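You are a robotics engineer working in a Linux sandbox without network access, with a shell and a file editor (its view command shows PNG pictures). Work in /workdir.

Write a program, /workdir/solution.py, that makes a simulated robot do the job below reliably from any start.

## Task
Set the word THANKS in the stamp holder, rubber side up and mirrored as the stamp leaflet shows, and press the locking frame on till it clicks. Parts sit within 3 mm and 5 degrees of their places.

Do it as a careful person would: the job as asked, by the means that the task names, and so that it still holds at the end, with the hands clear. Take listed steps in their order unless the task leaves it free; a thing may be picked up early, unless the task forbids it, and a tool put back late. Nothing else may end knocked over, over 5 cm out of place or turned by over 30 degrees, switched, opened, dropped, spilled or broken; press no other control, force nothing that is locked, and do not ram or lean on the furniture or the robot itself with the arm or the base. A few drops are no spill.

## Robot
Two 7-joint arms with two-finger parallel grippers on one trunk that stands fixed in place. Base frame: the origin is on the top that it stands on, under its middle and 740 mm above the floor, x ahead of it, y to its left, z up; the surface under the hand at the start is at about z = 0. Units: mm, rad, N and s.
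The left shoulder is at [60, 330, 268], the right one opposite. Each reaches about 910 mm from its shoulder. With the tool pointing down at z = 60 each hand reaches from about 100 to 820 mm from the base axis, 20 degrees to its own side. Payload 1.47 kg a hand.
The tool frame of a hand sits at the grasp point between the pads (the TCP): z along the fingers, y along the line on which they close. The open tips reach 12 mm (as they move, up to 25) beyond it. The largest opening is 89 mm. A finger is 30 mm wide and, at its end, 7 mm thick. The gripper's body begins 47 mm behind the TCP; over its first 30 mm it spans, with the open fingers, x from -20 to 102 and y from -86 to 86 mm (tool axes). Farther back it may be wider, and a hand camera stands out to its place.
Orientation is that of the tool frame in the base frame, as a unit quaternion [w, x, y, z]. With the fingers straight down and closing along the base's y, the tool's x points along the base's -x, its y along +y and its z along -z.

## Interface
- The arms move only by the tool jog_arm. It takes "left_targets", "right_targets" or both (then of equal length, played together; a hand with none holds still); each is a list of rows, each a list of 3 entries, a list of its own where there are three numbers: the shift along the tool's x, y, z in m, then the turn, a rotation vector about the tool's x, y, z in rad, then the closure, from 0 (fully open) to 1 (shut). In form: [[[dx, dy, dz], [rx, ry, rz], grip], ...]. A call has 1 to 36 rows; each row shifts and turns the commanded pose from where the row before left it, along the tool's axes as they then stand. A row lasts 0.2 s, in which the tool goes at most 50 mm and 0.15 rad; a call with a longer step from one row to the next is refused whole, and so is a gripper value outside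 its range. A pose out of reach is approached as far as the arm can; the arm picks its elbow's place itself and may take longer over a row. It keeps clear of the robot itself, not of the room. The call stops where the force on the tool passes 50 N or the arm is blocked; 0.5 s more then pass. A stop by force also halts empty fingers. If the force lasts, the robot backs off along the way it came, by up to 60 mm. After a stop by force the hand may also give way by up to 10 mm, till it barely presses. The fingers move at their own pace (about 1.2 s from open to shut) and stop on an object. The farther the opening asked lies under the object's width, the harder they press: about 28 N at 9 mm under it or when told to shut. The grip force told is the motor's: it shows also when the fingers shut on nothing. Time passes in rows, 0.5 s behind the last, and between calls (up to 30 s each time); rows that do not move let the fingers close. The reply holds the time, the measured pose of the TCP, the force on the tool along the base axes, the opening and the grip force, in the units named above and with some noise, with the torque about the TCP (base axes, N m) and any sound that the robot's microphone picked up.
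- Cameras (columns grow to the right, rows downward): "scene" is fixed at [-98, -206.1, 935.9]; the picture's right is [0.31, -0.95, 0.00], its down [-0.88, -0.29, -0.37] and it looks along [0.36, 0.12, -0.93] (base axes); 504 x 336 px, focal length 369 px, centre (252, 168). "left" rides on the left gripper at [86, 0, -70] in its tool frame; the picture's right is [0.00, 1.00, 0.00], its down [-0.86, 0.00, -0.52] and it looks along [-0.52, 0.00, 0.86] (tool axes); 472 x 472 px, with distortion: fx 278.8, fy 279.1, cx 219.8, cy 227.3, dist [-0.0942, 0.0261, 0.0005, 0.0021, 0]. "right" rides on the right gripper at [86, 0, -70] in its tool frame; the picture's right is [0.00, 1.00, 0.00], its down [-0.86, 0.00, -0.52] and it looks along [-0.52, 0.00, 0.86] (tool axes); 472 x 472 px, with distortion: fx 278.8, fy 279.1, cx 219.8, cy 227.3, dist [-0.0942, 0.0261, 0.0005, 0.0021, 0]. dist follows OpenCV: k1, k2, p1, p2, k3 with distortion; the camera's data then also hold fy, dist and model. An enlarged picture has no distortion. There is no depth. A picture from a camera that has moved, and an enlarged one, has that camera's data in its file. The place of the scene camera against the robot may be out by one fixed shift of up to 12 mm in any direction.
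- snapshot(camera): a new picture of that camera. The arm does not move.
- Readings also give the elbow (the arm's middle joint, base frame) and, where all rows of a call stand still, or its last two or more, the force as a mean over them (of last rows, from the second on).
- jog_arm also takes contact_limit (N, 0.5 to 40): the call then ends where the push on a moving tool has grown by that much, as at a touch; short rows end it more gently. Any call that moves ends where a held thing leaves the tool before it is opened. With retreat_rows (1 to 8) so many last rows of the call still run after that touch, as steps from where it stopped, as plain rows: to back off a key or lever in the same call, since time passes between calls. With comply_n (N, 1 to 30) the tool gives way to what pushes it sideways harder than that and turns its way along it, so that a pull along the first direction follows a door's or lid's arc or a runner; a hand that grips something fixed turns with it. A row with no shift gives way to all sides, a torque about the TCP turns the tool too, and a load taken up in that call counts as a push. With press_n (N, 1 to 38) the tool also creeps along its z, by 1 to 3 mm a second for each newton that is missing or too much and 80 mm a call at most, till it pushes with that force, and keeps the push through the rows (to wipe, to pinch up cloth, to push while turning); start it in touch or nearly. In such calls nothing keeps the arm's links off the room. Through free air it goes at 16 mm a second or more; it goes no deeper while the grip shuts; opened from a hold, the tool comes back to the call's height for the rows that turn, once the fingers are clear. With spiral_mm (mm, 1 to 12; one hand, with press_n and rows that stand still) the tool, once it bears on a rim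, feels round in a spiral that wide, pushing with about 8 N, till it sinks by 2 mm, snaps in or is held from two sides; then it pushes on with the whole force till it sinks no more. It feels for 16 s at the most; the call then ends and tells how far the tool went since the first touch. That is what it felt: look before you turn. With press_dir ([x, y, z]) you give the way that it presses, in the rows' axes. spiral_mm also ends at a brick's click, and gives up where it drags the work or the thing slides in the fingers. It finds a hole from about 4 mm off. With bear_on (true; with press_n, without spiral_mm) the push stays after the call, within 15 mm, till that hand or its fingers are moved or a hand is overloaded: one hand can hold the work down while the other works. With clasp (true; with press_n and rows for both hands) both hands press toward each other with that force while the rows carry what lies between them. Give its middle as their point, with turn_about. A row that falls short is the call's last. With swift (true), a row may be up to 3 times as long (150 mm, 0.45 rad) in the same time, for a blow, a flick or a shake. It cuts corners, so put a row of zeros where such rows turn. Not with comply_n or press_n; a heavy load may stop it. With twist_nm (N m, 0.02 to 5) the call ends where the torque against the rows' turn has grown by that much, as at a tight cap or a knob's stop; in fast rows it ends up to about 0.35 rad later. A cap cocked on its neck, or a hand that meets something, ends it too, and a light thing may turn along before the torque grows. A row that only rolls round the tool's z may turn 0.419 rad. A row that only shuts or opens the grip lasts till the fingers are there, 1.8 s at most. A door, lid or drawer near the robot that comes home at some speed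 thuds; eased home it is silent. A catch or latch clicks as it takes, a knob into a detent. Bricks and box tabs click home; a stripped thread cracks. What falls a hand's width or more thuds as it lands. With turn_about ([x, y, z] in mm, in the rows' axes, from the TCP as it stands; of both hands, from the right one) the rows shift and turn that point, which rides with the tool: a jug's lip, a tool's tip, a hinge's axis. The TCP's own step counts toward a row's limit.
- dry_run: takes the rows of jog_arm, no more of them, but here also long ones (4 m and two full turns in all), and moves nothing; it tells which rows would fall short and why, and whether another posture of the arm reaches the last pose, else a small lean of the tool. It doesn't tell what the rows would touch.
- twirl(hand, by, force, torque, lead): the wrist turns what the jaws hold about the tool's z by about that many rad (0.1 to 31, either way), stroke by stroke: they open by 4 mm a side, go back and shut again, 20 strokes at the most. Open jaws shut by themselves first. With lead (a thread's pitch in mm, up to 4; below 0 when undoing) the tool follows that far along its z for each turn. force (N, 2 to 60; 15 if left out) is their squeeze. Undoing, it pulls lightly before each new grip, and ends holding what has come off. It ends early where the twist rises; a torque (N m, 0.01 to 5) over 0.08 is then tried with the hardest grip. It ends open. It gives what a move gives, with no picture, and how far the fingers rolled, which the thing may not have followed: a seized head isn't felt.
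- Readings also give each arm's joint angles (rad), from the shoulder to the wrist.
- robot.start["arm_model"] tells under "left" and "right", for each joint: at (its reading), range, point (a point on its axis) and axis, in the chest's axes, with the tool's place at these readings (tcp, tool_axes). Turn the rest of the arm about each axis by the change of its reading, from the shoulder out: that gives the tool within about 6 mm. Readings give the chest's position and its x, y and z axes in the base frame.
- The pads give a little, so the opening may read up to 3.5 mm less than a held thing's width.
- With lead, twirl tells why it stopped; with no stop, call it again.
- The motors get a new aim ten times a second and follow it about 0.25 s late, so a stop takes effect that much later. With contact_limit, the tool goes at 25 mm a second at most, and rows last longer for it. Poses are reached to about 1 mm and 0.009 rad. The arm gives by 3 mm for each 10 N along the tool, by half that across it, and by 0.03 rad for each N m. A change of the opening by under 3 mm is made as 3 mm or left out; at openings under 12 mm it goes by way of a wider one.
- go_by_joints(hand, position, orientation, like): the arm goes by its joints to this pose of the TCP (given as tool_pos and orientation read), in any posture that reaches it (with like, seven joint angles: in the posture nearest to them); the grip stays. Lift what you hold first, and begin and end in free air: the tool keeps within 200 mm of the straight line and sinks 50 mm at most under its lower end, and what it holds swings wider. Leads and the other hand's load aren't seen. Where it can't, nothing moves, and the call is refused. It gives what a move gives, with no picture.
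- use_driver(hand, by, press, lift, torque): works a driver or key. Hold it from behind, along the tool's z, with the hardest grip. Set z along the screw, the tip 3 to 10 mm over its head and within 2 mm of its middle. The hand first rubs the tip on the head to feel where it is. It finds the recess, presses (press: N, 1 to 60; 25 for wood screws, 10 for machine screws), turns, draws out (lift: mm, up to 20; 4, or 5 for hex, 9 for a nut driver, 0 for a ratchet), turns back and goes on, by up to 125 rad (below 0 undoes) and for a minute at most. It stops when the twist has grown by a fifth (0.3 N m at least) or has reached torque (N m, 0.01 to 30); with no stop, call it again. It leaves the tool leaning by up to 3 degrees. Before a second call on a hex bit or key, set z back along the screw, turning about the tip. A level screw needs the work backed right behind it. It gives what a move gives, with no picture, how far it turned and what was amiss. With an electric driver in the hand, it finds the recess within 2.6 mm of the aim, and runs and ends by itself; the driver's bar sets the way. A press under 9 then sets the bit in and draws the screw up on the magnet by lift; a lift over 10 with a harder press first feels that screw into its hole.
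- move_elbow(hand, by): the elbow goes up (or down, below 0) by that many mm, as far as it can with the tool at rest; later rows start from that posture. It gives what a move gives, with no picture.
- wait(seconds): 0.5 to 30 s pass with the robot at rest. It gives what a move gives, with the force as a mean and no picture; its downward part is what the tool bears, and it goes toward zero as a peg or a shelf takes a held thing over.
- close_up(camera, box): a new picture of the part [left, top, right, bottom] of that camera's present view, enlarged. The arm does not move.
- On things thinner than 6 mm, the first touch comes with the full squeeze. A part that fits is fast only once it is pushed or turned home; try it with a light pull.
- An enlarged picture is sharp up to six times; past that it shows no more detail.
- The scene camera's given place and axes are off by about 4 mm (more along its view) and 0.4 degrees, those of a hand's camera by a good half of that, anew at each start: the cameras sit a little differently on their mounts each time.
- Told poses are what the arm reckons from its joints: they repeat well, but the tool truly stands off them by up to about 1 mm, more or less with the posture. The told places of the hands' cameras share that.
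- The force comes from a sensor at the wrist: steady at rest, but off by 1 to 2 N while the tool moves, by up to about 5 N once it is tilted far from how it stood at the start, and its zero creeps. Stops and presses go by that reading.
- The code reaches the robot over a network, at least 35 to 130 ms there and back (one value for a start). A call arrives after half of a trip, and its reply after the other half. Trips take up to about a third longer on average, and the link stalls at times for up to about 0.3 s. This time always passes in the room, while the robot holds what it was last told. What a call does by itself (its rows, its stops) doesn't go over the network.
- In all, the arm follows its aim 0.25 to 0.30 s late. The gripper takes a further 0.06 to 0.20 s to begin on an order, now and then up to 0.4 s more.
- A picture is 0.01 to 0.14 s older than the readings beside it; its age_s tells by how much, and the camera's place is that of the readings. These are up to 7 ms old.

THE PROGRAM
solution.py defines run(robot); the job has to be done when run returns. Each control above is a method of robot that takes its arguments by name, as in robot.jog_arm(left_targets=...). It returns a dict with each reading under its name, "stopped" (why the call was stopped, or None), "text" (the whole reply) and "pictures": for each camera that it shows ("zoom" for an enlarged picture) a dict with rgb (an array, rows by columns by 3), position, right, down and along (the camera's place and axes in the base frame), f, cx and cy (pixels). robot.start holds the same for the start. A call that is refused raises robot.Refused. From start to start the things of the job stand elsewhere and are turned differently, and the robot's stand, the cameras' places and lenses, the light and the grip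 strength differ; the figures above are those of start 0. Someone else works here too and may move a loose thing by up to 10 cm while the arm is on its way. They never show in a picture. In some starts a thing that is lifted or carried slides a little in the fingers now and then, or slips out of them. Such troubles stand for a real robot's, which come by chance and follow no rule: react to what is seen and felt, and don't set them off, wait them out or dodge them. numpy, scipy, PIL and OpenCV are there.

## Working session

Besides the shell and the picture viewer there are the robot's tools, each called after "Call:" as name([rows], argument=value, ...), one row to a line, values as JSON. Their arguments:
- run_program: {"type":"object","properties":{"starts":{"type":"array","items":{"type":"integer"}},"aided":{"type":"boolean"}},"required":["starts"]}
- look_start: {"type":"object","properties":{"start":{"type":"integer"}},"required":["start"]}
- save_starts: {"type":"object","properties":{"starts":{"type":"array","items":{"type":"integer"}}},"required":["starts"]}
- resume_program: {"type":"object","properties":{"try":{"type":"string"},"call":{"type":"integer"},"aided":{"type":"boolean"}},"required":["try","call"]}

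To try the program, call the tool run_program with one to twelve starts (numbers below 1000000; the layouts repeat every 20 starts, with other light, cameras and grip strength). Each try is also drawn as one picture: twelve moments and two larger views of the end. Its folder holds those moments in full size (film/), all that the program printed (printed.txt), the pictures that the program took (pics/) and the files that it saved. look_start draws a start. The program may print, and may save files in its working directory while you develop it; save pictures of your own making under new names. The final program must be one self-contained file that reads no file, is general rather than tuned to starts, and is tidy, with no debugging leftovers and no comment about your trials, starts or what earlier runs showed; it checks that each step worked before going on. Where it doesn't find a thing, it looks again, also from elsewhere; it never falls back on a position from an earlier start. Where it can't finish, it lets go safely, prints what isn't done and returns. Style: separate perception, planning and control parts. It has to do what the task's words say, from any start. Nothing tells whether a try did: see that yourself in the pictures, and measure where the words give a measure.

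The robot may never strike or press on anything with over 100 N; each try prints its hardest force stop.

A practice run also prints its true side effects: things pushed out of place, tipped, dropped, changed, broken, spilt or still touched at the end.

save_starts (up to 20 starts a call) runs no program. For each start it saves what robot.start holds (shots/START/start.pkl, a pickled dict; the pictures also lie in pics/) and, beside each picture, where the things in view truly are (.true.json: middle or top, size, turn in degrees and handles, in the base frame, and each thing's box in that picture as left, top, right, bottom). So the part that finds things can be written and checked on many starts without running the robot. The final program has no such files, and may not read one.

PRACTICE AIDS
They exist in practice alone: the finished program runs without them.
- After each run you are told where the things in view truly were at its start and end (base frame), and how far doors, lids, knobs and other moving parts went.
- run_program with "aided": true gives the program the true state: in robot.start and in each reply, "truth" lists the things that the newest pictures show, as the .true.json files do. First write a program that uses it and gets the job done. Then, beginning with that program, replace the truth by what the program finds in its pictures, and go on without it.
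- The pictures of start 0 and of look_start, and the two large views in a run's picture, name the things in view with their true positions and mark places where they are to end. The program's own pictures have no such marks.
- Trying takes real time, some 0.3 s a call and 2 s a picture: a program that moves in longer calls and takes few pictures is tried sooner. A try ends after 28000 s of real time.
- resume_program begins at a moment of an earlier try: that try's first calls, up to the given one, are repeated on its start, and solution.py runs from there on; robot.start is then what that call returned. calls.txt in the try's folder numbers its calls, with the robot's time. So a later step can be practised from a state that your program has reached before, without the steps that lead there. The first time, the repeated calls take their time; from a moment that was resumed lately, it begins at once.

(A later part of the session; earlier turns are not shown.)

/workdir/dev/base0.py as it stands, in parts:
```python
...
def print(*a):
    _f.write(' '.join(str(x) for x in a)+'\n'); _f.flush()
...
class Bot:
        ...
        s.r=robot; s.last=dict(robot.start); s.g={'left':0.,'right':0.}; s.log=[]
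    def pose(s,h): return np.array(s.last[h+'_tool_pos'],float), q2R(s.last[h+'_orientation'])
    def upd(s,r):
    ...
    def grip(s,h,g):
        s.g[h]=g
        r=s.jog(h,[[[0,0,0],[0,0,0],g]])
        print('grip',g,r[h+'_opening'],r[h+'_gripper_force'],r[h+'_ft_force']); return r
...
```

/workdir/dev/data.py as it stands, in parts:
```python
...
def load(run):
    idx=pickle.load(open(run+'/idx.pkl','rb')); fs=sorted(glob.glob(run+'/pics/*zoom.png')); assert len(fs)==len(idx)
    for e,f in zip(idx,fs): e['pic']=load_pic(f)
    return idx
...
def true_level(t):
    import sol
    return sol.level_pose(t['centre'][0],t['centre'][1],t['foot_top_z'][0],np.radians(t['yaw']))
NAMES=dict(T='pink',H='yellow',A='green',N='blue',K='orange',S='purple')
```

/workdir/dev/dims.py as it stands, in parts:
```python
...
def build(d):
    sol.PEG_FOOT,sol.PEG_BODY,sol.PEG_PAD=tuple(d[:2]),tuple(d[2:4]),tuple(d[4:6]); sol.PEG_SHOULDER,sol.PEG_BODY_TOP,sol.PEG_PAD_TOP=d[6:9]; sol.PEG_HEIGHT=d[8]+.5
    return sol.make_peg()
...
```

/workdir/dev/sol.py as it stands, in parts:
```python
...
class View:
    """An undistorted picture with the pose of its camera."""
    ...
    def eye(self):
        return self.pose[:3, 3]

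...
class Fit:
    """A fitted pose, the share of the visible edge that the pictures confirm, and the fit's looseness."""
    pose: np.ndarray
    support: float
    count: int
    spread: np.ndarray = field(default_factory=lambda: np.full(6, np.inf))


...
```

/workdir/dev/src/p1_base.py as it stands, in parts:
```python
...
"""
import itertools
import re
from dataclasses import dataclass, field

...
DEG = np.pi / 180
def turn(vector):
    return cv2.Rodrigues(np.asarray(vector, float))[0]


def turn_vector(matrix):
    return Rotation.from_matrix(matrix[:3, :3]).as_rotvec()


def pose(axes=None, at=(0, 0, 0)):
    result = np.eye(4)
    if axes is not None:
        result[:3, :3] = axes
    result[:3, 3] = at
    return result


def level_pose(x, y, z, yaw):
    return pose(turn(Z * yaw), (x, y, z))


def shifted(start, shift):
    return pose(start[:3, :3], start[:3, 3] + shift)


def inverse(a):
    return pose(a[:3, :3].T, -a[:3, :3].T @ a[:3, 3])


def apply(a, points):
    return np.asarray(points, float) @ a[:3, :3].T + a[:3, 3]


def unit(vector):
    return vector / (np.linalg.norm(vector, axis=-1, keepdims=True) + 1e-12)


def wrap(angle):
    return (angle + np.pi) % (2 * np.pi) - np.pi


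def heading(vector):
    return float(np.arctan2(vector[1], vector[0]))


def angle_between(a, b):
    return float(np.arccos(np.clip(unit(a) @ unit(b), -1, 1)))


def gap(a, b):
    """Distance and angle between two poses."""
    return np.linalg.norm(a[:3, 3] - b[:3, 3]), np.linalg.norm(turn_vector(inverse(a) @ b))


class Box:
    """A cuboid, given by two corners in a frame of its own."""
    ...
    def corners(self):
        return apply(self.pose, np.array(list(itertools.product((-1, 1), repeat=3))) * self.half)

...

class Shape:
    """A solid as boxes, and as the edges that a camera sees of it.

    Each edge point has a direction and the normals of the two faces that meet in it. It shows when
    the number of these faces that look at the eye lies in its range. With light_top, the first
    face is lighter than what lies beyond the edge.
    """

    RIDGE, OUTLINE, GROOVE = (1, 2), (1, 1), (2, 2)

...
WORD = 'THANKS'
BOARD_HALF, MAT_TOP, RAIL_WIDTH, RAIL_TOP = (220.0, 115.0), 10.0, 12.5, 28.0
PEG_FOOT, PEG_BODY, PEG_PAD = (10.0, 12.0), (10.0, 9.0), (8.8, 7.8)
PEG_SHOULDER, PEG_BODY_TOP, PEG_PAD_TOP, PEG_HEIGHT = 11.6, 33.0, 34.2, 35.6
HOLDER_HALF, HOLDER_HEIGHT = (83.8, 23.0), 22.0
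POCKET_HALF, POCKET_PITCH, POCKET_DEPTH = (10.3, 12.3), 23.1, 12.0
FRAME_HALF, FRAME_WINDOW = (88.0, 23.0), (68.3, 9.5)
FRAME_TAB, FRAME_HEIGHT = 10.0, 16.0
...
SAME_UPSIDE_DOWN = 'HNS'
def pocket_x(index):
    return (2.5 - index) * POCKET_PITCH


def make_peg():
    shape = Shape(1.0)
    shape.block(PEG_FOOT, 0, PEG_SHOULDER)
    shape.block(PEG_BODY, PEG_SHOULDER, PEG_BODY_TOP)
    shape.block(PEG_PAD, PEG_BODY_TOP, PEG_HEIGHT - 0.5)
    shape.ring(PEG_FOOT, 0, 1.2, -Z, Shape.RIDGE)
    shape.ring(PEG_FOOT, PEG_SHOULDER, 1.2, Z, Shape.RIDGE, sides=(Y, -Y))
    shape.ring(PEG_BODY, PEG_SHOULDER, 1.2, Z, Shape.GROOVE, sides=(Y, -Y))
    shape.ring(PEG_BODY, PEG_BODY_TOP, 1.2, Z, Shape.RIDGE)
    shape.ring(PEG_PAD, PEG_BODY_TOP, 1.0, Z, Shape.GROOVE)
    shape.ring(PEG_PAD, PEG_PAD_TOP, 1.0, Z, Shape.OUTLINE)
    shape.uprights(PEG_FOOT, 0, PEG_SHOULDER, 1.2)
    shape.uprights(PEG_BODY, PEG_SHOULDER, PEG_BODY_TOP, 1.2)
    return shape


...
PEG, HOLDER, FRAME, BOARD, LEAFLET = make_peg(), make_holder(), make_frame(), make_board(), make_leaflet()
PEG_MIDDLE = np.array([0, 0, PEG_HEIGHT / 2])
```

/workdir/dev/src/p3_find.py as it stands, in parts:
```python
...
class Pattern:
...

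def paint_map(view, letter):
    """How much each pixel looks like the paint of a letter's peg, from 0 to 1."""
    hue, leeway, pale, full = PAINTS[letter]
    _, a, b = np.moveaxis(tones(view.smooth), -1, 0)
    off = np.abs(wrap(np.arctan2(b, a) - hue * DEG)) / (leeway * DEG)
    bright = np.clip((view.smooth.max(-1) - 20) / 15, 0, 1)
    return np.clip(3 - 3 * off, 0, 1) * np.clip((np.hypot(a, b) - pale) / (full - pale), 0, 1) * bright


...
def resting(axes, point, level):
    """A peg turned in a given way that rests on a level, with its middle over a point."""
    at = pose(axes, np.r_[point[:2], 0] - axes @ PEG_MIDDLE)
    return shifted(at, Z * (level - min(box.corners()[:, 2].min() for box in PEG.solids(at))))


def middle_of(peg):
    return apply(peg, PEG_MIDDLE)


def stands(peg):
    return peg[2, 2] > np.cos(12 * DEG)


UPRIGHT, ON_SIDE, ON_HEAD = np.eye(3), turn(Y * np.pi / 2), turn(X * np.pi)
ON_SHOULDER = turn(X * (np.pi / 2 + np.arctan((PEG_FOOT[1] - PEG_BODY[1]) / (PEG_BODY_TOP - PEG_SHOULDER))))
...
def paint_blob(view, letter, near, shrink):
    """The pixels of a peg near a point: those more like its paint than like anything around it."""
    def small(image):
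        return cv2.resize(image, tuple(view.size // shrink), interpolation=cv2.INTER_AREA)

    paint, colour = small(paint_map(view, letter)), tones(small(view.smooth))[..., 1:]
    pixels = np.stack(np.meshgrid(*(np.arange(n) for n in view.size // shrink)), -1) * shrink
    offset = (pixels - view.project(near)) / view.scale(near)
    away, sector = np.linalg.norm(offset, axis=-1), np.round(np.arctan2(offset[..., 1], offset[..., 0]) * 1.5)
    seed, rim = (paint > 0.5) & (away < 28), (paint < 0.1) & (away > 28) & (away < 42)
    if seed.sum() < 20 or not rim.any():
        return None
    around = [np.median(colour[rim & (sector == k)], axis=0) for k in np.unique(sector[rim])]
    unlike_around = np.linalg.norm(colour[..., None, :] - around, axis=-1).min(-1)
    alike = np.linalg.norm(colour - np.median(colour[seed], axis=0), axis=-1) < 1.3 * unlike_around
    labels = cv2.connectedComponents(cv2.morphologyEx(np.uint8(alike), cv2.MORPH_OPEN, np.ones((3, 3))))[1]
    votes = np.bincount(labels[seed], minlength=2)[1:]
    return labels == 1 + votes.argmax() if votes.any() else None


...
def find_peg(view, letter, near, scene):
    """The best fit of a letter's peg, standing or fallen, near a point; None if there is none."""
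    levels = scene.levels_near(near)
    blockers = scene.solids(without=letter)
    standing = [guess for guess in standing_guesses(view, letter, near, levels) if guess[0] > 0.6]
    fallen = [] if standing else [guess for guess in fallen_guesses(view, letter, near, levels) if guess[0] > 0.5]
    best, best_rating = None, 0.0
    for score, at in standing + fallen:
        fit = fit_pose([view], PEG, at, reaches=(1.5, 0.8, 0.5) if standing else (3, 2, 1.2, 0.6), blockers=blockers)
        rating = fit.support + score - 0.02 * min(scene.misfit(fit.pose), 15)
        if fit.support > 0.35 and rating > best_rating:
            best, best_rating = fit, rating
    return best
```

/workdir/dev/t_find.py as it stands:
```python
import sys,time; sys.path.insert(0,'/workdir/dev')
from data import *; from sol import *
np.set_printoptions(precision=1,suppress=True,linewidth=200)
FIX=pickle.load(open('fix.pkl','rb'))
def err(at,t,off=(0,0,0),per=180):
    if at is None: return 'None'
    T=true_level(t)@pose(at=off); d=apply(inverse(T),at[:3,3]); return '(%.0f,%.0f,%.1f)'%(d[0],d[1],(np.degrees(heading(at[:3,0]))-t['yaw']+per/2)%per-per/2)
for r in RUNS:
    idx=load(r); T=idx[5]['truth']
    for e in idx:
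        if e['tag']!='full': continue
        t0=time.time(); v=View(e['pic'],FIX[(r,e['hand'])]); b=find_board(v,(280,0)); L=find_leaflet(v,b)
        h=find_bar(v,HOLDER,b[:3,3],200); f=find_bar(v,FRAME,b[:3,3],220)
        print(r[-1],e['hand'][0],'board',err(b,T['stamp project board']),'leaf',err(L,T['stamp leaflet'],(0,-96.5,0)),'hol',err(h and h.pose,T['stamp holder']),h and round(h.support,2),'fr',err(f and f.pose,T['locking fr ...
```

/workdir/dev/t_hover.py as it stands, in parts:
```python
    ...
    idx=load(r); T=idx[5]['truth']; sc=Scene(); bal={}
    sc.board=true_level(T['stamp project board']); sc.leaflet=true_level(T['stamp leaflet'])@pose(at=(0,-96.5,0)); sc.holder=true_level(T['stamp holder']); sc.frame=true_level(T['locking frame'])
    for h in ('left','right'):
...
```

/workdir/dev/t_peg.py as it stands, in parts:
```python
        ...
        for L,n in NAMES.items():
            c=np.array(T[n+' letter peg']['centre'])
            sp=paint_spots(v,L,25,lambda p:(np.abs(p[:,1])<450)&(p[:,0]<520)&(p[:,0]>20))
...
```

View /workdir/dev/a.png

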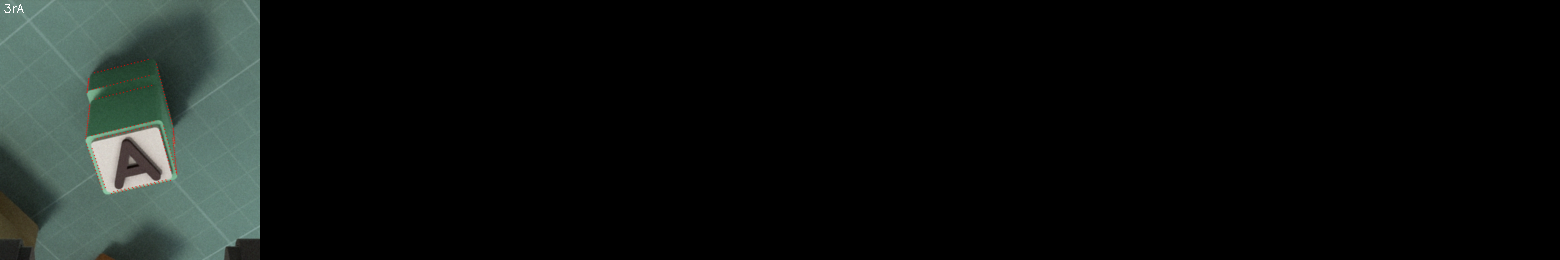

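```bash
cd /workdir/dev
python3 - <<'E'
p='src/p3_find.py'; s=open(p).read()
s=s.replace("def paint_map(view, letter):","def paint_map(view, letter, slack=1.0):").replace("/ (leeway * DEG)","/ (slack * leeway * DEG)")
s=s.replace("""< 1.3 * unlike_around
""","""< 1.3 * unlike_around
    alike |= small(paint_map(view, letter, slack=2.2)) > 0.8
""")
s=s.replace("blockers = scene.solids(without=letter)","blockers = scene.blockers(without=letter)")
open(p,'w').write(s)
p='src/p1_base.py'; s=open(p).read()
s=s.replace("import itertools\nimport re\n","import functools\nimport heapq\nimport itertools\n")
s=s.replace('''class Shape:
''','''class Column:
    """An upright cylinder that stands on the table."""

    def __init__(self, middle, radius, height):
        self.middle, self.radius, self.height = np.array(middle[:2], float), radius, height

    def distance(self, points):
        return np.maximum(np.linalg.norm(points[..., :2] - self.middle, axis=-1) - self.radius,
                          points[..., 2] - self.height)


class Shape:
''')
s=s.replace('''def make_peg():''','''def seat(letter):
    """A letter's place in the holder's frame."""
    return pose(at=(pocket_x(WORD.index(letter)), 0, HOLDER_HEIGHT - POCKET_DEPTH))


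def make_peg():''')
s=s.replace('''PEG_MIDDLE = np.array([0, 0, PEG_HEIGHT / 2])
''','''PEG_MIDDLE = np.array([0, 0, PEG_HEIGHT / 2])
FRAME_SEAT = pose(at=(0, 0, HOLDER_HEIGHT - FRAME_TAB))
HALF_TURN = pose(turn(Z * np.pi))
''')
open(p,'w').write(s)
E
cat > src/p4_scene.py <<'E'


class Scene:
    """What is known of the things on the table. A thing without a pose has to be looked for."""

    def __init__(self):
        self.board = self.leaflet = self.holder = self.frame = None
        self.loose = {}
        self.seated = set()

    def pegs(self):
        seated = {letter: self.holder @ seat(letter) for letter in self.seated if self.holder is not None}
        return {**self.loose, **seated}

    def parts(self, without=()):
        """Shapes and poses of the known things; those left out are named by their letter or their shape."""
        named = [(shape, shape, at) for shape, at in
                 ((BOARD, self.board), (LEAFLET, self.leaflet), (HOLDER, self.holder), (FRAME, self.frame))]
        named += [(letter, PEG, at) for letter, at in self.pegs().items()]
        return [(shape, at) for name, shape, at in named if at is not None and name not in without]

    def solids(self, without=()):
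        return [box for shape, at in self.parts(without) for box in shape.solids(at)]

    def blockers(self, without=()):
        """Boxes that hide edges from a camera, but not those of a thing that stands on them."""
        return [box for shape, at in self.parts(without) for box in shape.solids(at, 1.0 if shape is PEG else -0.5)]

    def levels_under(self, points):
        """The height of what lies under each point."""
        levels = np.zeros(len(points))
        for box in self.solids(without=[*WORD, LEAFLET]):
            inside = box.distance(np.c_[points[:, :2], np.full(len(points), box.pose[2, 3])]) < 0
            levels[inside] = np.maximum(levels[inside], box.pose[2, 3] + box.half[2])
        return levels

    def levels_near(self, point):
        """The heights on which a peg seen at about this point may rest."""
        around = point + 10 * np.array([(x, y, 0) for x in range(-2, 3) for y in range(-2, 3)])
        return sorted(set(np.round(self.levels_under(around))))

    def misfit(self, peg):
        """How far a peg's pose is from resting on what lies under it."""
        lowest = min(box.corners()[:, 2].min() for box in PEG.solids(peg))
        return abs(lowest - self.levels_under(middle_of(peg)[None])[0])
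E
sed -i 's/scene.blockers(without=letter)/scene.blockers(without=[letter])/' src/p3_find.py
cat > src/p5_plan.py <<'E'


# ======================================================================================
# Planning
# ======================================================================================

DOWN = np.diag([1.0, -1.0, -1.0])
WIDEST, FINGER_HALF_WIDTH, FINGER_LENGTH = 89.0, 15.0, 37.0
WORKER, HELPER = 'right', 'left'
CARRY_HEIGHT = 115.0


def tool_axes(azimuth, tilt=0.0):
    """Fingers down, the camera's side toward an azimuth; a tilt lifts the camera."""
    return turn(Z * azimuth) @ DOWN @ turn(Y * tilt)


def lean_and_azimuth(axes):
    """A tool's orientation as a turn about the vertical followed by a lean away from it."""
    lean = unit(np.cross(-Z, axes[:, 2])) * angle_between(-Z, axes[:, 2])
    return lean, heading(turn(-lean) @ axes[:, 0])


def finger_reach(opening):
    return float(np.interp(opening, (38, 46, 67, WIDEST), (25, 23.2, 19.5, 12)))


def finger_boxes(opening):
    tip, half, wide = finger_reach(opening), opening / 2, FINGER_HALF_WIDTH
    steps = ((7, 0, 8), (13, 8, FINGER_LENGTH), (24, FINGER_LENGTH, 62))
    return [Box((-wide, side * half, tip - near), (wide, side * (half + thick), tip - far))
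            for side in (-1, 1) for thick, near, far in steps]


class ArmModel:
    """An arm's joints and the room that its hand takes."""

    SPARE_ANGLE = 0.2

    def __init__(self, model, chest, mount):
        self.zero, self.range = np.array(model['at']), np.array(model['range'])
        self.points, self.axes = apply(chest, model['point']), np.array(model['axis']) @ chest[:3, :3].T
        self.tool = chest @ pose(np.transpose(model['tool_axes']), model['tcp'])
        self.shoulder = self.points[0]
        self.mount = mount
        self.body = [Box((-24, -64, -100), (27, 64, -45)), Box((-42, -52, -240), (42, 52, -100)),
                     Box((-66, -30, -125), (-36, 30, -83)), Box((20, -22, -105), (mount[0, 3], 22, -72)),
                     Box((-18, -18, -30), (18, 18, 5), mount)]

    def forward(self, joints):
        """The tool's pose, and a point on each joint's axis with that axis."""
        moved, points, axes = np.eye(4), [], []
        for angle, point, axis in zip(joints - self.zero, self.points, self.axes):
            points.append(apply(moved, point))
            axes.append(moved[:3, :3] @ axis)
            rotation = turn(axis * angle)
            moved = moved @ pose(rotation, point - rotation @ point)
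        return moved @ self.tool, np.array(points), np.array(axes)

    def solve(self, target, joints):
        """Joint angles for a tool pose, with the elbow upright, reached from the given ones; or None."""
        joints = np.array(joints, float)
        for _ in range(40):
            tool, points, axes = self.forward(joints)
            miss = np.r_[(target[:3, 3] - tool[:3, 3]) / 300, turn_vector(target[:3, :3] @ tool[:3, :3].T),
                         -0.05 * joints[2]]
            slope = np.vstack([np.cross(axes, tool[:3, 3] - points).T / 300, axes.T, 0.05 * np.eye(7)[2]])
            step = np.linalg.solve(slope.T @ slope + 1e-3 * np.eye(7), slope.T @ miss)
            joints += step / max(1.0, np.abs(step).max() / 0.4)
            if np.abs(miss[:6]).max() < 0.01 and np.abs(step).max() < 0.02:
                return joints
        return None

    def strain(self, joints):
        """0 for an easy posture, rising toward a joint's end or a straight wrist, and infinite beyond."""
        if joints is None:
            return np.inf
        spare = min((joints - self.range[:, 0]).min(), (self.range[:, 1] - joints).min(), joints[5])
        return np.inf if spare < self.SPARE_ANGLE else max(0.0, 0.6 - spare)

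    def posture(self, target):
        seed = self.zero.copy()
        seed[0] += heading(target[:3, 3] - self.shoulder) - heading(self.tool[:3, 3] - self.shoulder)
        seed[6] -= wrap(lean_and_azimuth(target[:3, :3])[1] - lean_and_azimuth(self.forward(seed)[0][:3, :3])[1])
        joints = self.solve(target, seed)
        if joints is not None:
            joints[6] = wrap(joints[6])
        return joints

    @functools.lru_cache(maxsize=None)
    def skin(self, opening):
        """Points on the hand, and the extra room that each is given."""
        fingers = np.vstack([box.skin(4 if box.pose[2, 3] > -15 else 9) for box in finger_boxes(opening)])
        body = np.vstack([box.skin(16) for box in self.body])
        return np.vstack([fingers, body]), np.r_[np.zeros(len(fingers)), np.full(len(body), 5.0)]

    def limbs(self, joints):
        """Points along the forearm and the wrist, and their radii."""
        points = self.forward(joints)[1]
        return np.vstack([np.linspace(points[3], points[4], 7), points[6]]), np.full(8, 65.0)


def clearance(points, room, solids):
    """The least gap between points with room around them and the table or any solid."""
    least = (points[:, 2] - room).min()
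    middle = points.mean(0)
    radius = np.linalg.norm(points - middle, axis=1).max() + np.max(room)
    for solid in solids:
        if solid.distance(middle) - radius < least:
            least = min(least, (solid.distance(points) - room).min())
    return least


def crowding(clear, least=1.5, ample=7.0):
    return np.inf if clear < least else 3.0 * max(0.0, ample - clear)


def cheapest_first(options, extra_cost):
    """Go through (cost, option) pairs by their cost plus an extra one, which is worked out only when needed."""
    heap = [(cost, index, False) for index, (cost, _) in enumerate(options)]
    heapq.heapify(heap)
    while heap:
        cost, index, complete = heapq.heappop(heap)
        if complete:
            yield options[index][1]
        elif np.isfinite(extra := extra_cost(options[index][1])):
            heapq.heappush(heap, (cost + extra, index, True))


@dataclass
class Grasp:
    """A way to take a part: the tool's pose in the part's frame, the width gripped and the opening before."""
    hand: str
    tool: np.ndarray
    width: float
    opening: float


@functools.lru_cache(maxsize=None)
def peg_grips(spin, pitch):
    """The places for fingers that come to a peg from one direction, as (cost, tool pose, width).

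    Angles are in degrees. The cost grows as the pads cover less of the peg.
    """
    axes = tool_axes(spin * DEG, pitch * DEG)
    closing = int(spin % 180 == 0)

    def face(half, low, high):
        ticks = np.arange(0.5 - half[1 - closing], half[1 - closing]), np.arange(low + 0.5, high)
        across, up = (part.ravel() for part in np.meshgrid(*ticks))
        return (np.outer(across, np.eye(3)[1 - closing]) + np.outer(up, Z) - PEG_MIDDLE) @ axes

    foot, body = face(PEG_FOOT, 0, PEG_SHOULDER), face(PEG_BODY, PEG_SHOULDER, PEG_BODY_TOP)
    grips = []
    for across, depth in itertools.product(np.arange(-21, 22, 3), np.arange(-12, 11, 2)):
        def covered(points, margin=0.0):
            return ((np.abs(points[:, 0] - across) < FINGER_HALF_WIDTH + margin) & (points[:, 2] < depth + margin)).sum()

        if not closing:
            width, area = 2 * PEG_BODY[0], covered(foot) + covered(body)
        elif covered(foot, 3.0):
            width, area = 2 * PEG_FOOT[1], 0.6 * covered(foot)
        else:
            width, area = 2 * PEG_BODY[1], covered(body)
        if area >= 50:
            at = PEG_MIDDLE + axes @ (across, 0, depth - finger_reach(width))
            grips.append((3000 / min(area, 320) + 0.1 * abs(across), pose(axes, at), width))
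    return grips


class Planner:
    """Chooses grasps, places to set a peg down, and ways through the air."""

    def __init__(self, scene, models):
        self.scene, self.models = scene, models
        self.fixed = [Column((0, 0), 48, 400), Box((-200, 470, 0), (900, 900, 130)), Box((450, -900, 0), (900, -440, 110))]
        for model in models.values():
            self.fixed += [Column(model.shoulder, 64, 15), Column(model.shoulder, 52, 330)]
        self.ruled_out = []

    def obstacles(self, without=()):
        return self.fixed + self.scene.solids(without)

    def rule_out(self, hand, tool):
        self.ruled_out.append((hand, tool))

    def hand_clearance(self, hand, tool, opening, solids):
        points, room = self.models[hand].skin(round(opening))
        return clearance(apply(tool, points), room, solids)

    def arm_cost(self, hand, tool):
        """What it costs the arm to hold its tool in a pose."""
        model = self.models[hand]
        joints = model.posture(tool)
        strain = model.strain(joints)
        if not np.isfinite(strain) or clearance(*model.limbs(joints), self.scene.solids()) < 10:
            return np.inf
        return 30 * strain

    def pose_cost(self, hand, tool, opening, solids, arm_costs):
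        """What it costs to be in a pose; arm_costs keeps the arm's part for poses that are alike."""
        for other_hand, other in self.ruled_out:
            distance, angle = gap(tool, other)
            if hand == other_hand and distance < 12 and angle < 9 * DEG:
                return np.inf
        key = (hand, *np.round(tool[:3, :3].ravel(), 2), *np.round(tool[:3, 3] / 25))
        if arm_costs.get(key) == np.inf:
            return np.inf
        cost = crowding(self.hand_clearance(hand, tool, opening, solids))
        if np.isfinite(cost) and key not in arm_costs:
            arm_costs[key] = self.arm_cost(hand, tool)
        return cost + arm_costs.get(key, 0.0)

    def grasps_for_pocket(self, letter, peg):
        """Grasps with which a standing peg goes straight into its pocket, the best first.

        The fingers close across the row, and the camera looks at the pocket from the row's empty side.
        """
        if not stands(peg):
            return
        solids, arm_costs = self.obstacles([letter]), {}
        spins = (0, 180) if letter in SAME_UPSIDE_DOWN else (180,)
        options = [(cost + 0.4 * abs(pitch) + tight, Grasp(WORKER, tool, width, width + spare))
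                   for spin in spins for pitch in range(-15, 26, 5) for cost, tool, width in peg_grips(spin, pitch)
                   for spare, tight in ((14, 0), (9, 8)) if width == 2 * PEG_BODY[1] and cost < 36]

        def extra_cost(grasp):
            seated = self.seated_pose(letter, grasp.tool) @ grasp.tool
            cost = self.pose_cost(WORKER, peg @ grasp.tool, grasp.opening, solids, arm_costs)
            if np.isfinite(cost):
                cost += crowding(self.hand_clearance(WORKER, seated, grasp.width, solids), 1.5, 5.0)
            return cost

        yield from cheapest_first(options, extra_cost)

    def seated_pose(self, letter, tool):
        """A peg's pose in its pocket; one that reads the same upside down goes in the way that suits the grasp."""
        at = self.scene.holder @ seat(letter)
        return at @ HALF_TURN if letter in SAME_UPSIDE_DOWN and tool[0, 0] > 0 else at

    def grasps_for_moving(self, letter, peg, upright):
        """Grasps with which a peg can be moved to a free place, to stand or else to lie there, the best first."""
        solids, arm_costs, options = self.obstacles([letter]), {}, []
        for spin, pitch, hand in itertools.product((0, 90, 180, 270), range(-180, 180, 5), self.models):
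            axes = tool_axes(spin * DEG, pitch * DEG)
            world = peg[:3, :3] @ axes
            lean = angle_between(world[:, 2], -Z)
            ends = [rest @ axes for rest in self.rests(axes, upright)]
            end = min(ends, key=lambda option: option[2, 2])
            if abs(world[2, 1]) > 0.4 or lean > 70 * DEG or end[2, 2] > -np.cos(76 * DEG):
                continue
            points, room = self.models[hand].skin(30)
            sags = [(points @ option[2] - room).min() for option in (world, end)]
            rest = resting(end @ axes.T, np.zeros(3), MAT_TOP)
            effort = (lean ** 2 + angle_between(end[:, 2], -Z) ** 2) * 12 + 25 * (hand == HELPER)
            for cost, tool, width in peg_grips(spin, pitch):
                if min(apply(at, tool[:3, 3])[2] + sag for at, sag in zip((peg, rest), sags)) > 1.5:
                    options += [(cost + effort + tight, Grasp(hand, tool, width, width + spare))
                                for spare, tight in ((14, 0), (9, 8))]
        hopeless = set()
        for grasp in cheapest_first(
                options, lambda g: self.pose_cost(g.hand, peg @ g.tool, g.opening, solids, arm_costs)):
            kind = (grasp.hand, *np.round(grasp.tool[:3, :3].ravel(), 2))
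            if kind not in hopeless and next(self.places(letter, grasp, upright, peg[:3, 3]), None) is not None:
                yield grasp
            else:
                hopeless.add(kind)

    @staticmethod
    def rests(tool_axes_in_peg, upright):
        """The ways in which a held peg can come to rest while the fingers close along a level line."""
        if upright:
            return [UPRIGHT]
        lying = ON_SIDE if abs(tool_axes_in_peg[1, 1]) > 0.7 else ON_SHOULDER
        return [lying, lying @ HALF_TURN[:3, :3]]

    def free_spots(self, letter):
        """Flat places with nothing near, as (point, free radius)."""
        grid = np.stack(np.meshgrid(np.arange(130, 460, 22), np.arange(-374, 375, 22), [0.0]), -1).reshape(-1, 3)
        levels = [self.scene.levels_under(grid + 24 * (turn(Z * a) @ X)) for a in np.arange(8) * np.pi / 4]
        grid[:, 2] = np.max(levels, axis=0)
        grid = grid[(np.ptp(levels, axis=0) < 0.5) & (grid[:, 2] < MAT_TOP + 1)]
        others = self.obstacles([letter, BOARD]) + BOARD.solids(self.scene.board)[1:]
        free = np.min([solid.distance(grid + 14 * Z) for solid in others], axis=0)
        return [(point, radius) for point, radius in zip(grid, free) if radius > 34]

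    def places(self, letter, grasp, upright, near):
        """Poses in which a held peg can be set down and is then easy to take again, the best first."""
        solids, arm_costs, options = self.obstacles([letter]), {}, []
        rest = min(self.rests(grasp.tool, upright), key=lambda axes: (axes @ grasp.tool[:3, :3])[2, 2])
        on_table = resting(rest, np.zeros(3), 0.0)
        for point, free in self.free_spots(letter):
            cost = 0.03 * np.linalg.norm(point[:2] - near[:2]) + 0.04 * np.linalg.norm(point[:2] - (270, -40))
            cost += 0.4 * max(0.0, 60 - free)
            options += [(cost, level_pose(*point, yaw) @ on_table) for yaw in np.arange(0, 360, 20) * DEG]
        if upright:
            retakes = [peg_grips(spin, 0) for spin in ((0, 180) if letter in SAME_UPSIDE_DOWN else (180,))]
        else:
            spin = 90 * round(heading(rest[2]) / np.pi * 2) % 360
            retakes = [peg_grips(spin, 65)]
        retakes = [min(grips, key=lambda grip: grip[0] + 99 * (apply(on_table, grip[1][:3, 3])[2] < 32))
                   for grips in retakes]

        def extra_cost(at):
            cost = self.pose_cost(grasp.hand, at @ grasp.tool, grasp.width + 10, solids, arm_costs)
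            if np.isfinite(cost):
                cost += min(self.pose_cost(WORKER, at @ tool, width + 14, solids, arm_costs) for _, tool, width in retakes)
            return cost

        yield from cheapest_first(options, extra_cost)

    def grasps_for_frame(self, frame):
        """Grasps across the frame's long sides, with the camera toward the end that goes over the last letter."""
        solids, arm_costs, width = self.obstacles([FRAME]), {}, 2 * FRAME_HALF[1]
        spin = 0 if frame[:3, 0] @ self.scene.holder[:3, 0] < 0 else np.pi
        height = FRAME_TAB + 0.3 + finger_reach(width)
        options = [(0.4 * abs(along) + tight + turned, Grasp(
            WORKER, pose(tool_axes(spin + np.pi * bool(turned)), (along, 0, height)), width, width + spare))
            for along in range(-48, 49, 12) for spare, tight in ((14, 0), (8, 8)) for turned in (0, 60)]
        yield from cheapest_first(
            options, lambda g: self.pose_cost(g.hand, frame @ g.tool, g.opening, solids, arm_costs))

    def routes(self, hand, start, joints, goal, opening, load):
        """Ways from one pose to another: up, across and down. load holds points of what is carried."""
        model, solids = self.models[hand], self.obstacles()
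        points, room = model.skin(round(opening))
        points, room = np.vstack([points, load]), np.r_[room, np.zeros(len(load))]
        (_, azimuth), (_, goal_azimuth) = lean_and_azimuth(start[:3, :3]), lean_and_azimuth(goal[:3, :3])
        short = wrap(goal_azimuth - azimuth)
        for via, rise, twist in itertools.product((None, (290, 0)), (0, 35, 80, 140), (short, short - np.sign(short) * 2 * np.pi)):
            floor = max(CARRY_HEIGHT, min(start[2, 3], goal[2, 3])) + rise
            first, last = (shifted(at, Z * max(0.0, floor - at[2, 3])) for at in (start, goal))
            across = sweep(first, last, twist, via)
            if any(clearance(apply(at, points), room, solids) < 8 for at in across):
                continue
            route = line(start, first) + across + line(last, goal)
            if self.joints_follow(model, joints, route):
                yield route

    def joints_follow(self, model, joints, route):
        solids = self.scene.solids()
        for at in route:
            joints = model.solve(at, joints)
            if joints is None or np.abs(joints[[4, 6]]).max() > model.range[6, 1] - 0.1:
                return False
            if clearance(*model.limbs(joints), solids) < 0:
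                return False
        return True


ROW_SHIFT, ROW_TURN = 36.0, 0.125


def line(start, end, step=ROW_SHIFT):
    """Poses from a start to an end, in steps that fit a row each."""
    distance, angle = gap(start, end)
    count = int(np.ceil(max(distance / step, angle / ROW_TURN) - 1e-6))
    spin = turn_vector(inverse(start) @ end)
    return [pose(start[:3, :3] @ turn(spin * t), start[:3, 3] * (1 - t) + end[:3, 3] * t)
            for t in np.arange(1, count + 1) / max(count, 1)]


def sweep(start, end, twist, via=None):
    """Poses from a start to an end, turning about the vertical by a given angle, if need be by way of a point."""
    (lean, azimuth), (end_lean, _) = lean_and_azimuth(start[:3, :3]), lean_and_azimuth(end[:3, :3])
    a, b = start[:3, 3], end[:3, 3]
    bulge = np.zeros(3) if via is None else np.r_[via - (a + b)[:2] / 2, 0]
    length = np.linalg.norm(b - a) + 4 * np.linalg.norm(bulge)
    count = max(1, int(np.ceil(max(length / ROW_SHIFT, (abs(twist) + np.linalg.norm(end_lean - lean)) / ROW_TURN))))
    return [pose(turn(lean + (end_lean - lean) * t) @ tool_axes(azimuth + twist * t),
                 a + (b - a) * t + bulge * 4 * t * (1 - t)) for t in np.arange(1, count + 1) / count]
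E
./build.sh; cat > t_plan.py <<'E'
import sys,time,json; sys.path.insert(0,'/workdir/dev')
from data import *; from sol import *
np.set_printoptions(precision=1,suppress=True,linewidth=200)
def truth(s):
    T={}
    for f in glob.glob(f'/workdir/shots/{s}/pics/*.true.json'):
        d=json.load(open(f)); d=d if isinstance(d,list) else d.get('things',d)
        for t in d: T[t['name']]=t
    return T
def toolof(st,h):
    q=st[h+'_orientation']; return pose(Rotation.from_quat([*q[1:],q[0]]).as_matrix(),st[h+'_tool_pos'])
def setup(s,hd=None):
    st=pickle.load(open(f'/workdir/shots/{s}/start.pkl','rb')); T=truth(s); sc=Scene()
    sc.board=true_level(T['stamp project board']); sc.leaflet=true_level(T['stamp leaflet'])@pose(at=(0,-96.5,0)); sc.holder=true_level(T['stamp holder']); sc.frame=true_level(T['locking frame'])
    for L,n in NAMES.items():
        t=T.get(n+' letter peg')
        if t is None: continue
        if not t['tilt']: sc.loose[L]=true_level(t)
        else:
            rest=ON_SIDE if t['tilt']==90 else ON_SHOULDER
            top=np.radians(t['yaw'])+(np.pi if hd else 0)
            sc.loose[L]=resting(turn(Z*(top-heading(rest[:,2])))@rest,np.array(t['centre']),0)
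    chest=pose(np.transpose(st['chest axes']),st['chest position'])
    M={h:ArmModel(st['arm_model'][h],chest,inverse(toolof(st,h))@View(st['pictures'][h]).told) for h in ('right','left')}
    return sc,Planner(sc,M),st
def show(g,peg):
    w=peg@g.tool; l,a=lean_and_azimuth(w[:3,:3]); tip=apply(g.tool,(0,0,25))
    return '%s az%.0f tilt%.0f tip%s w%.0f/%.0f'%(g.hand[0],a/DEG,np.degrees(np.arcsin(w[2,0])),tip.round().astype(int),g.width,g.opening)
if __name__=='__main__':
  for s in map(int,sys.argv[2:]):
    sc,P,st=setup(s,int(sys.argv[1])); print('start',s)
    for L in WORD:
        if L not in sc.loose: sc.seated.add(L); continue
        o=[]; t0=time.time()
        for k in range(4):
            peg=sc.loose[L]; g=next(P.grasps_for_pocket(L,peg),None)
            if g: o.append('IN '+show(g,peg)); break
            for up in (True,False):
                g=next(P.grasps_for_moving(L,peg,up),None)
                if g: break
            if not g: o.append('FAIL'); break
            d=next(P.places(L,g,up,peg[:3,3])); o.append(('UP ' if up else 'LAY ')+show(g,peg)+' -> %s '%d[:3,3].round()+show(g,d).split(' tip')[0]); sc.loose[L]=d
        del sc.loose[L]; sc.seated.add(L)
        if len(o)>1 or 'FAIL' in o or 'tilt0' not in o[0].replace('-0','0') or s==0: print('  ',L,' | '.join(o),'%.1fs'%(time.time()-t0))
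    g=next(P.grasps_for_frame(sc.frame),None)
    if g is None or abs(g.tool[0,3])>1: print('   frame',g and show(g,sc.frame))
E
time python3 t_plan.py 0 0 1 2 3 4 7
```

```text
Still running in the background as job /tmp/bash_jobs.1000/90cf168468e5 (pid 2157).
```

```bash
cat /tmp/bash_jobs.1000/90cf168468e5/stdout; kill -- -$(cat /tmp/bash_jobs.1000/90cf168468e5/pid); cd /workdir/dev; cat > t5.py <<'E'
from t_plan import *
sc,P,st=setup(0)
m=P.models['right']; print(m.forward(np.array(st['right_joint angles']))[0]-toolof(st,'right')); print(m.mount)
for h in ('right','left'):
  for az in (0,90,180,270):
    t0=time.time(); print(h,az,np.round(P.models[h].posture(pose(tool_axes(az*DEG),(300,0,55))),2)*10,round(time.time()-t0,4))
t0=time.time(); g=peg_grips(180,0); print(len(g),time.time()-t0)
S=P.obstacles(['T']); t0=time.time()
for i in range(10): c=P.hand_clearance('right',sc.loose['T']@g[40][1],32,S)
print(c,(time.time()-t0)/10,len(m.skin(32)[0]))
E
timeout 60 python3 -u t5.py
```

```text
[[-0.  -0.  -0.  -0.1]
 [-0.  -0.  -0.  -0.1]
 [ 0.  -0.  -0.   0. ]
 [ 0.   0.   0.   0. ]]
[[ -0.   -0.9  -0.5  85.4]
 [  1.   -0.   -0.    1. ]
 [ -0.   -0.5   0.9 -70.5]
 [  0.    0.    0.    1. ]]
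right 0 [ 9.5  1.2 -0.1 24.7  0.   5.5  9.4] 0.0067
right 90 [ 9.5  1.2 -0.1 24.7  0.   5.5 -6.3] 0.0064
right 180 [  9.5   1.2  -0.1  24.7   0.    5.5 -22. ] 0.0063
right 270 [ 9.5  1.2 -0.1 24.7  0.   5.5 25.1] 0.0066
left 0 [ 9.4  1.2  0.  24.7 -0.   5.5  9.4] 0.0043
left 90 [ 9.3  1.2  0.1 24.7 -0.   5.5 25.1] 0.0078
left 180 [  9.4   1.2   0.   24.7  -0.    5.5 -22. ] 0.0043
left 270 [ 9.3  1.2  0.1 24.7 -0.   5.5 -6.3] 0.0079
98 0.006399869918823242
23.799999999999997 0.003850984573364258 1472
```

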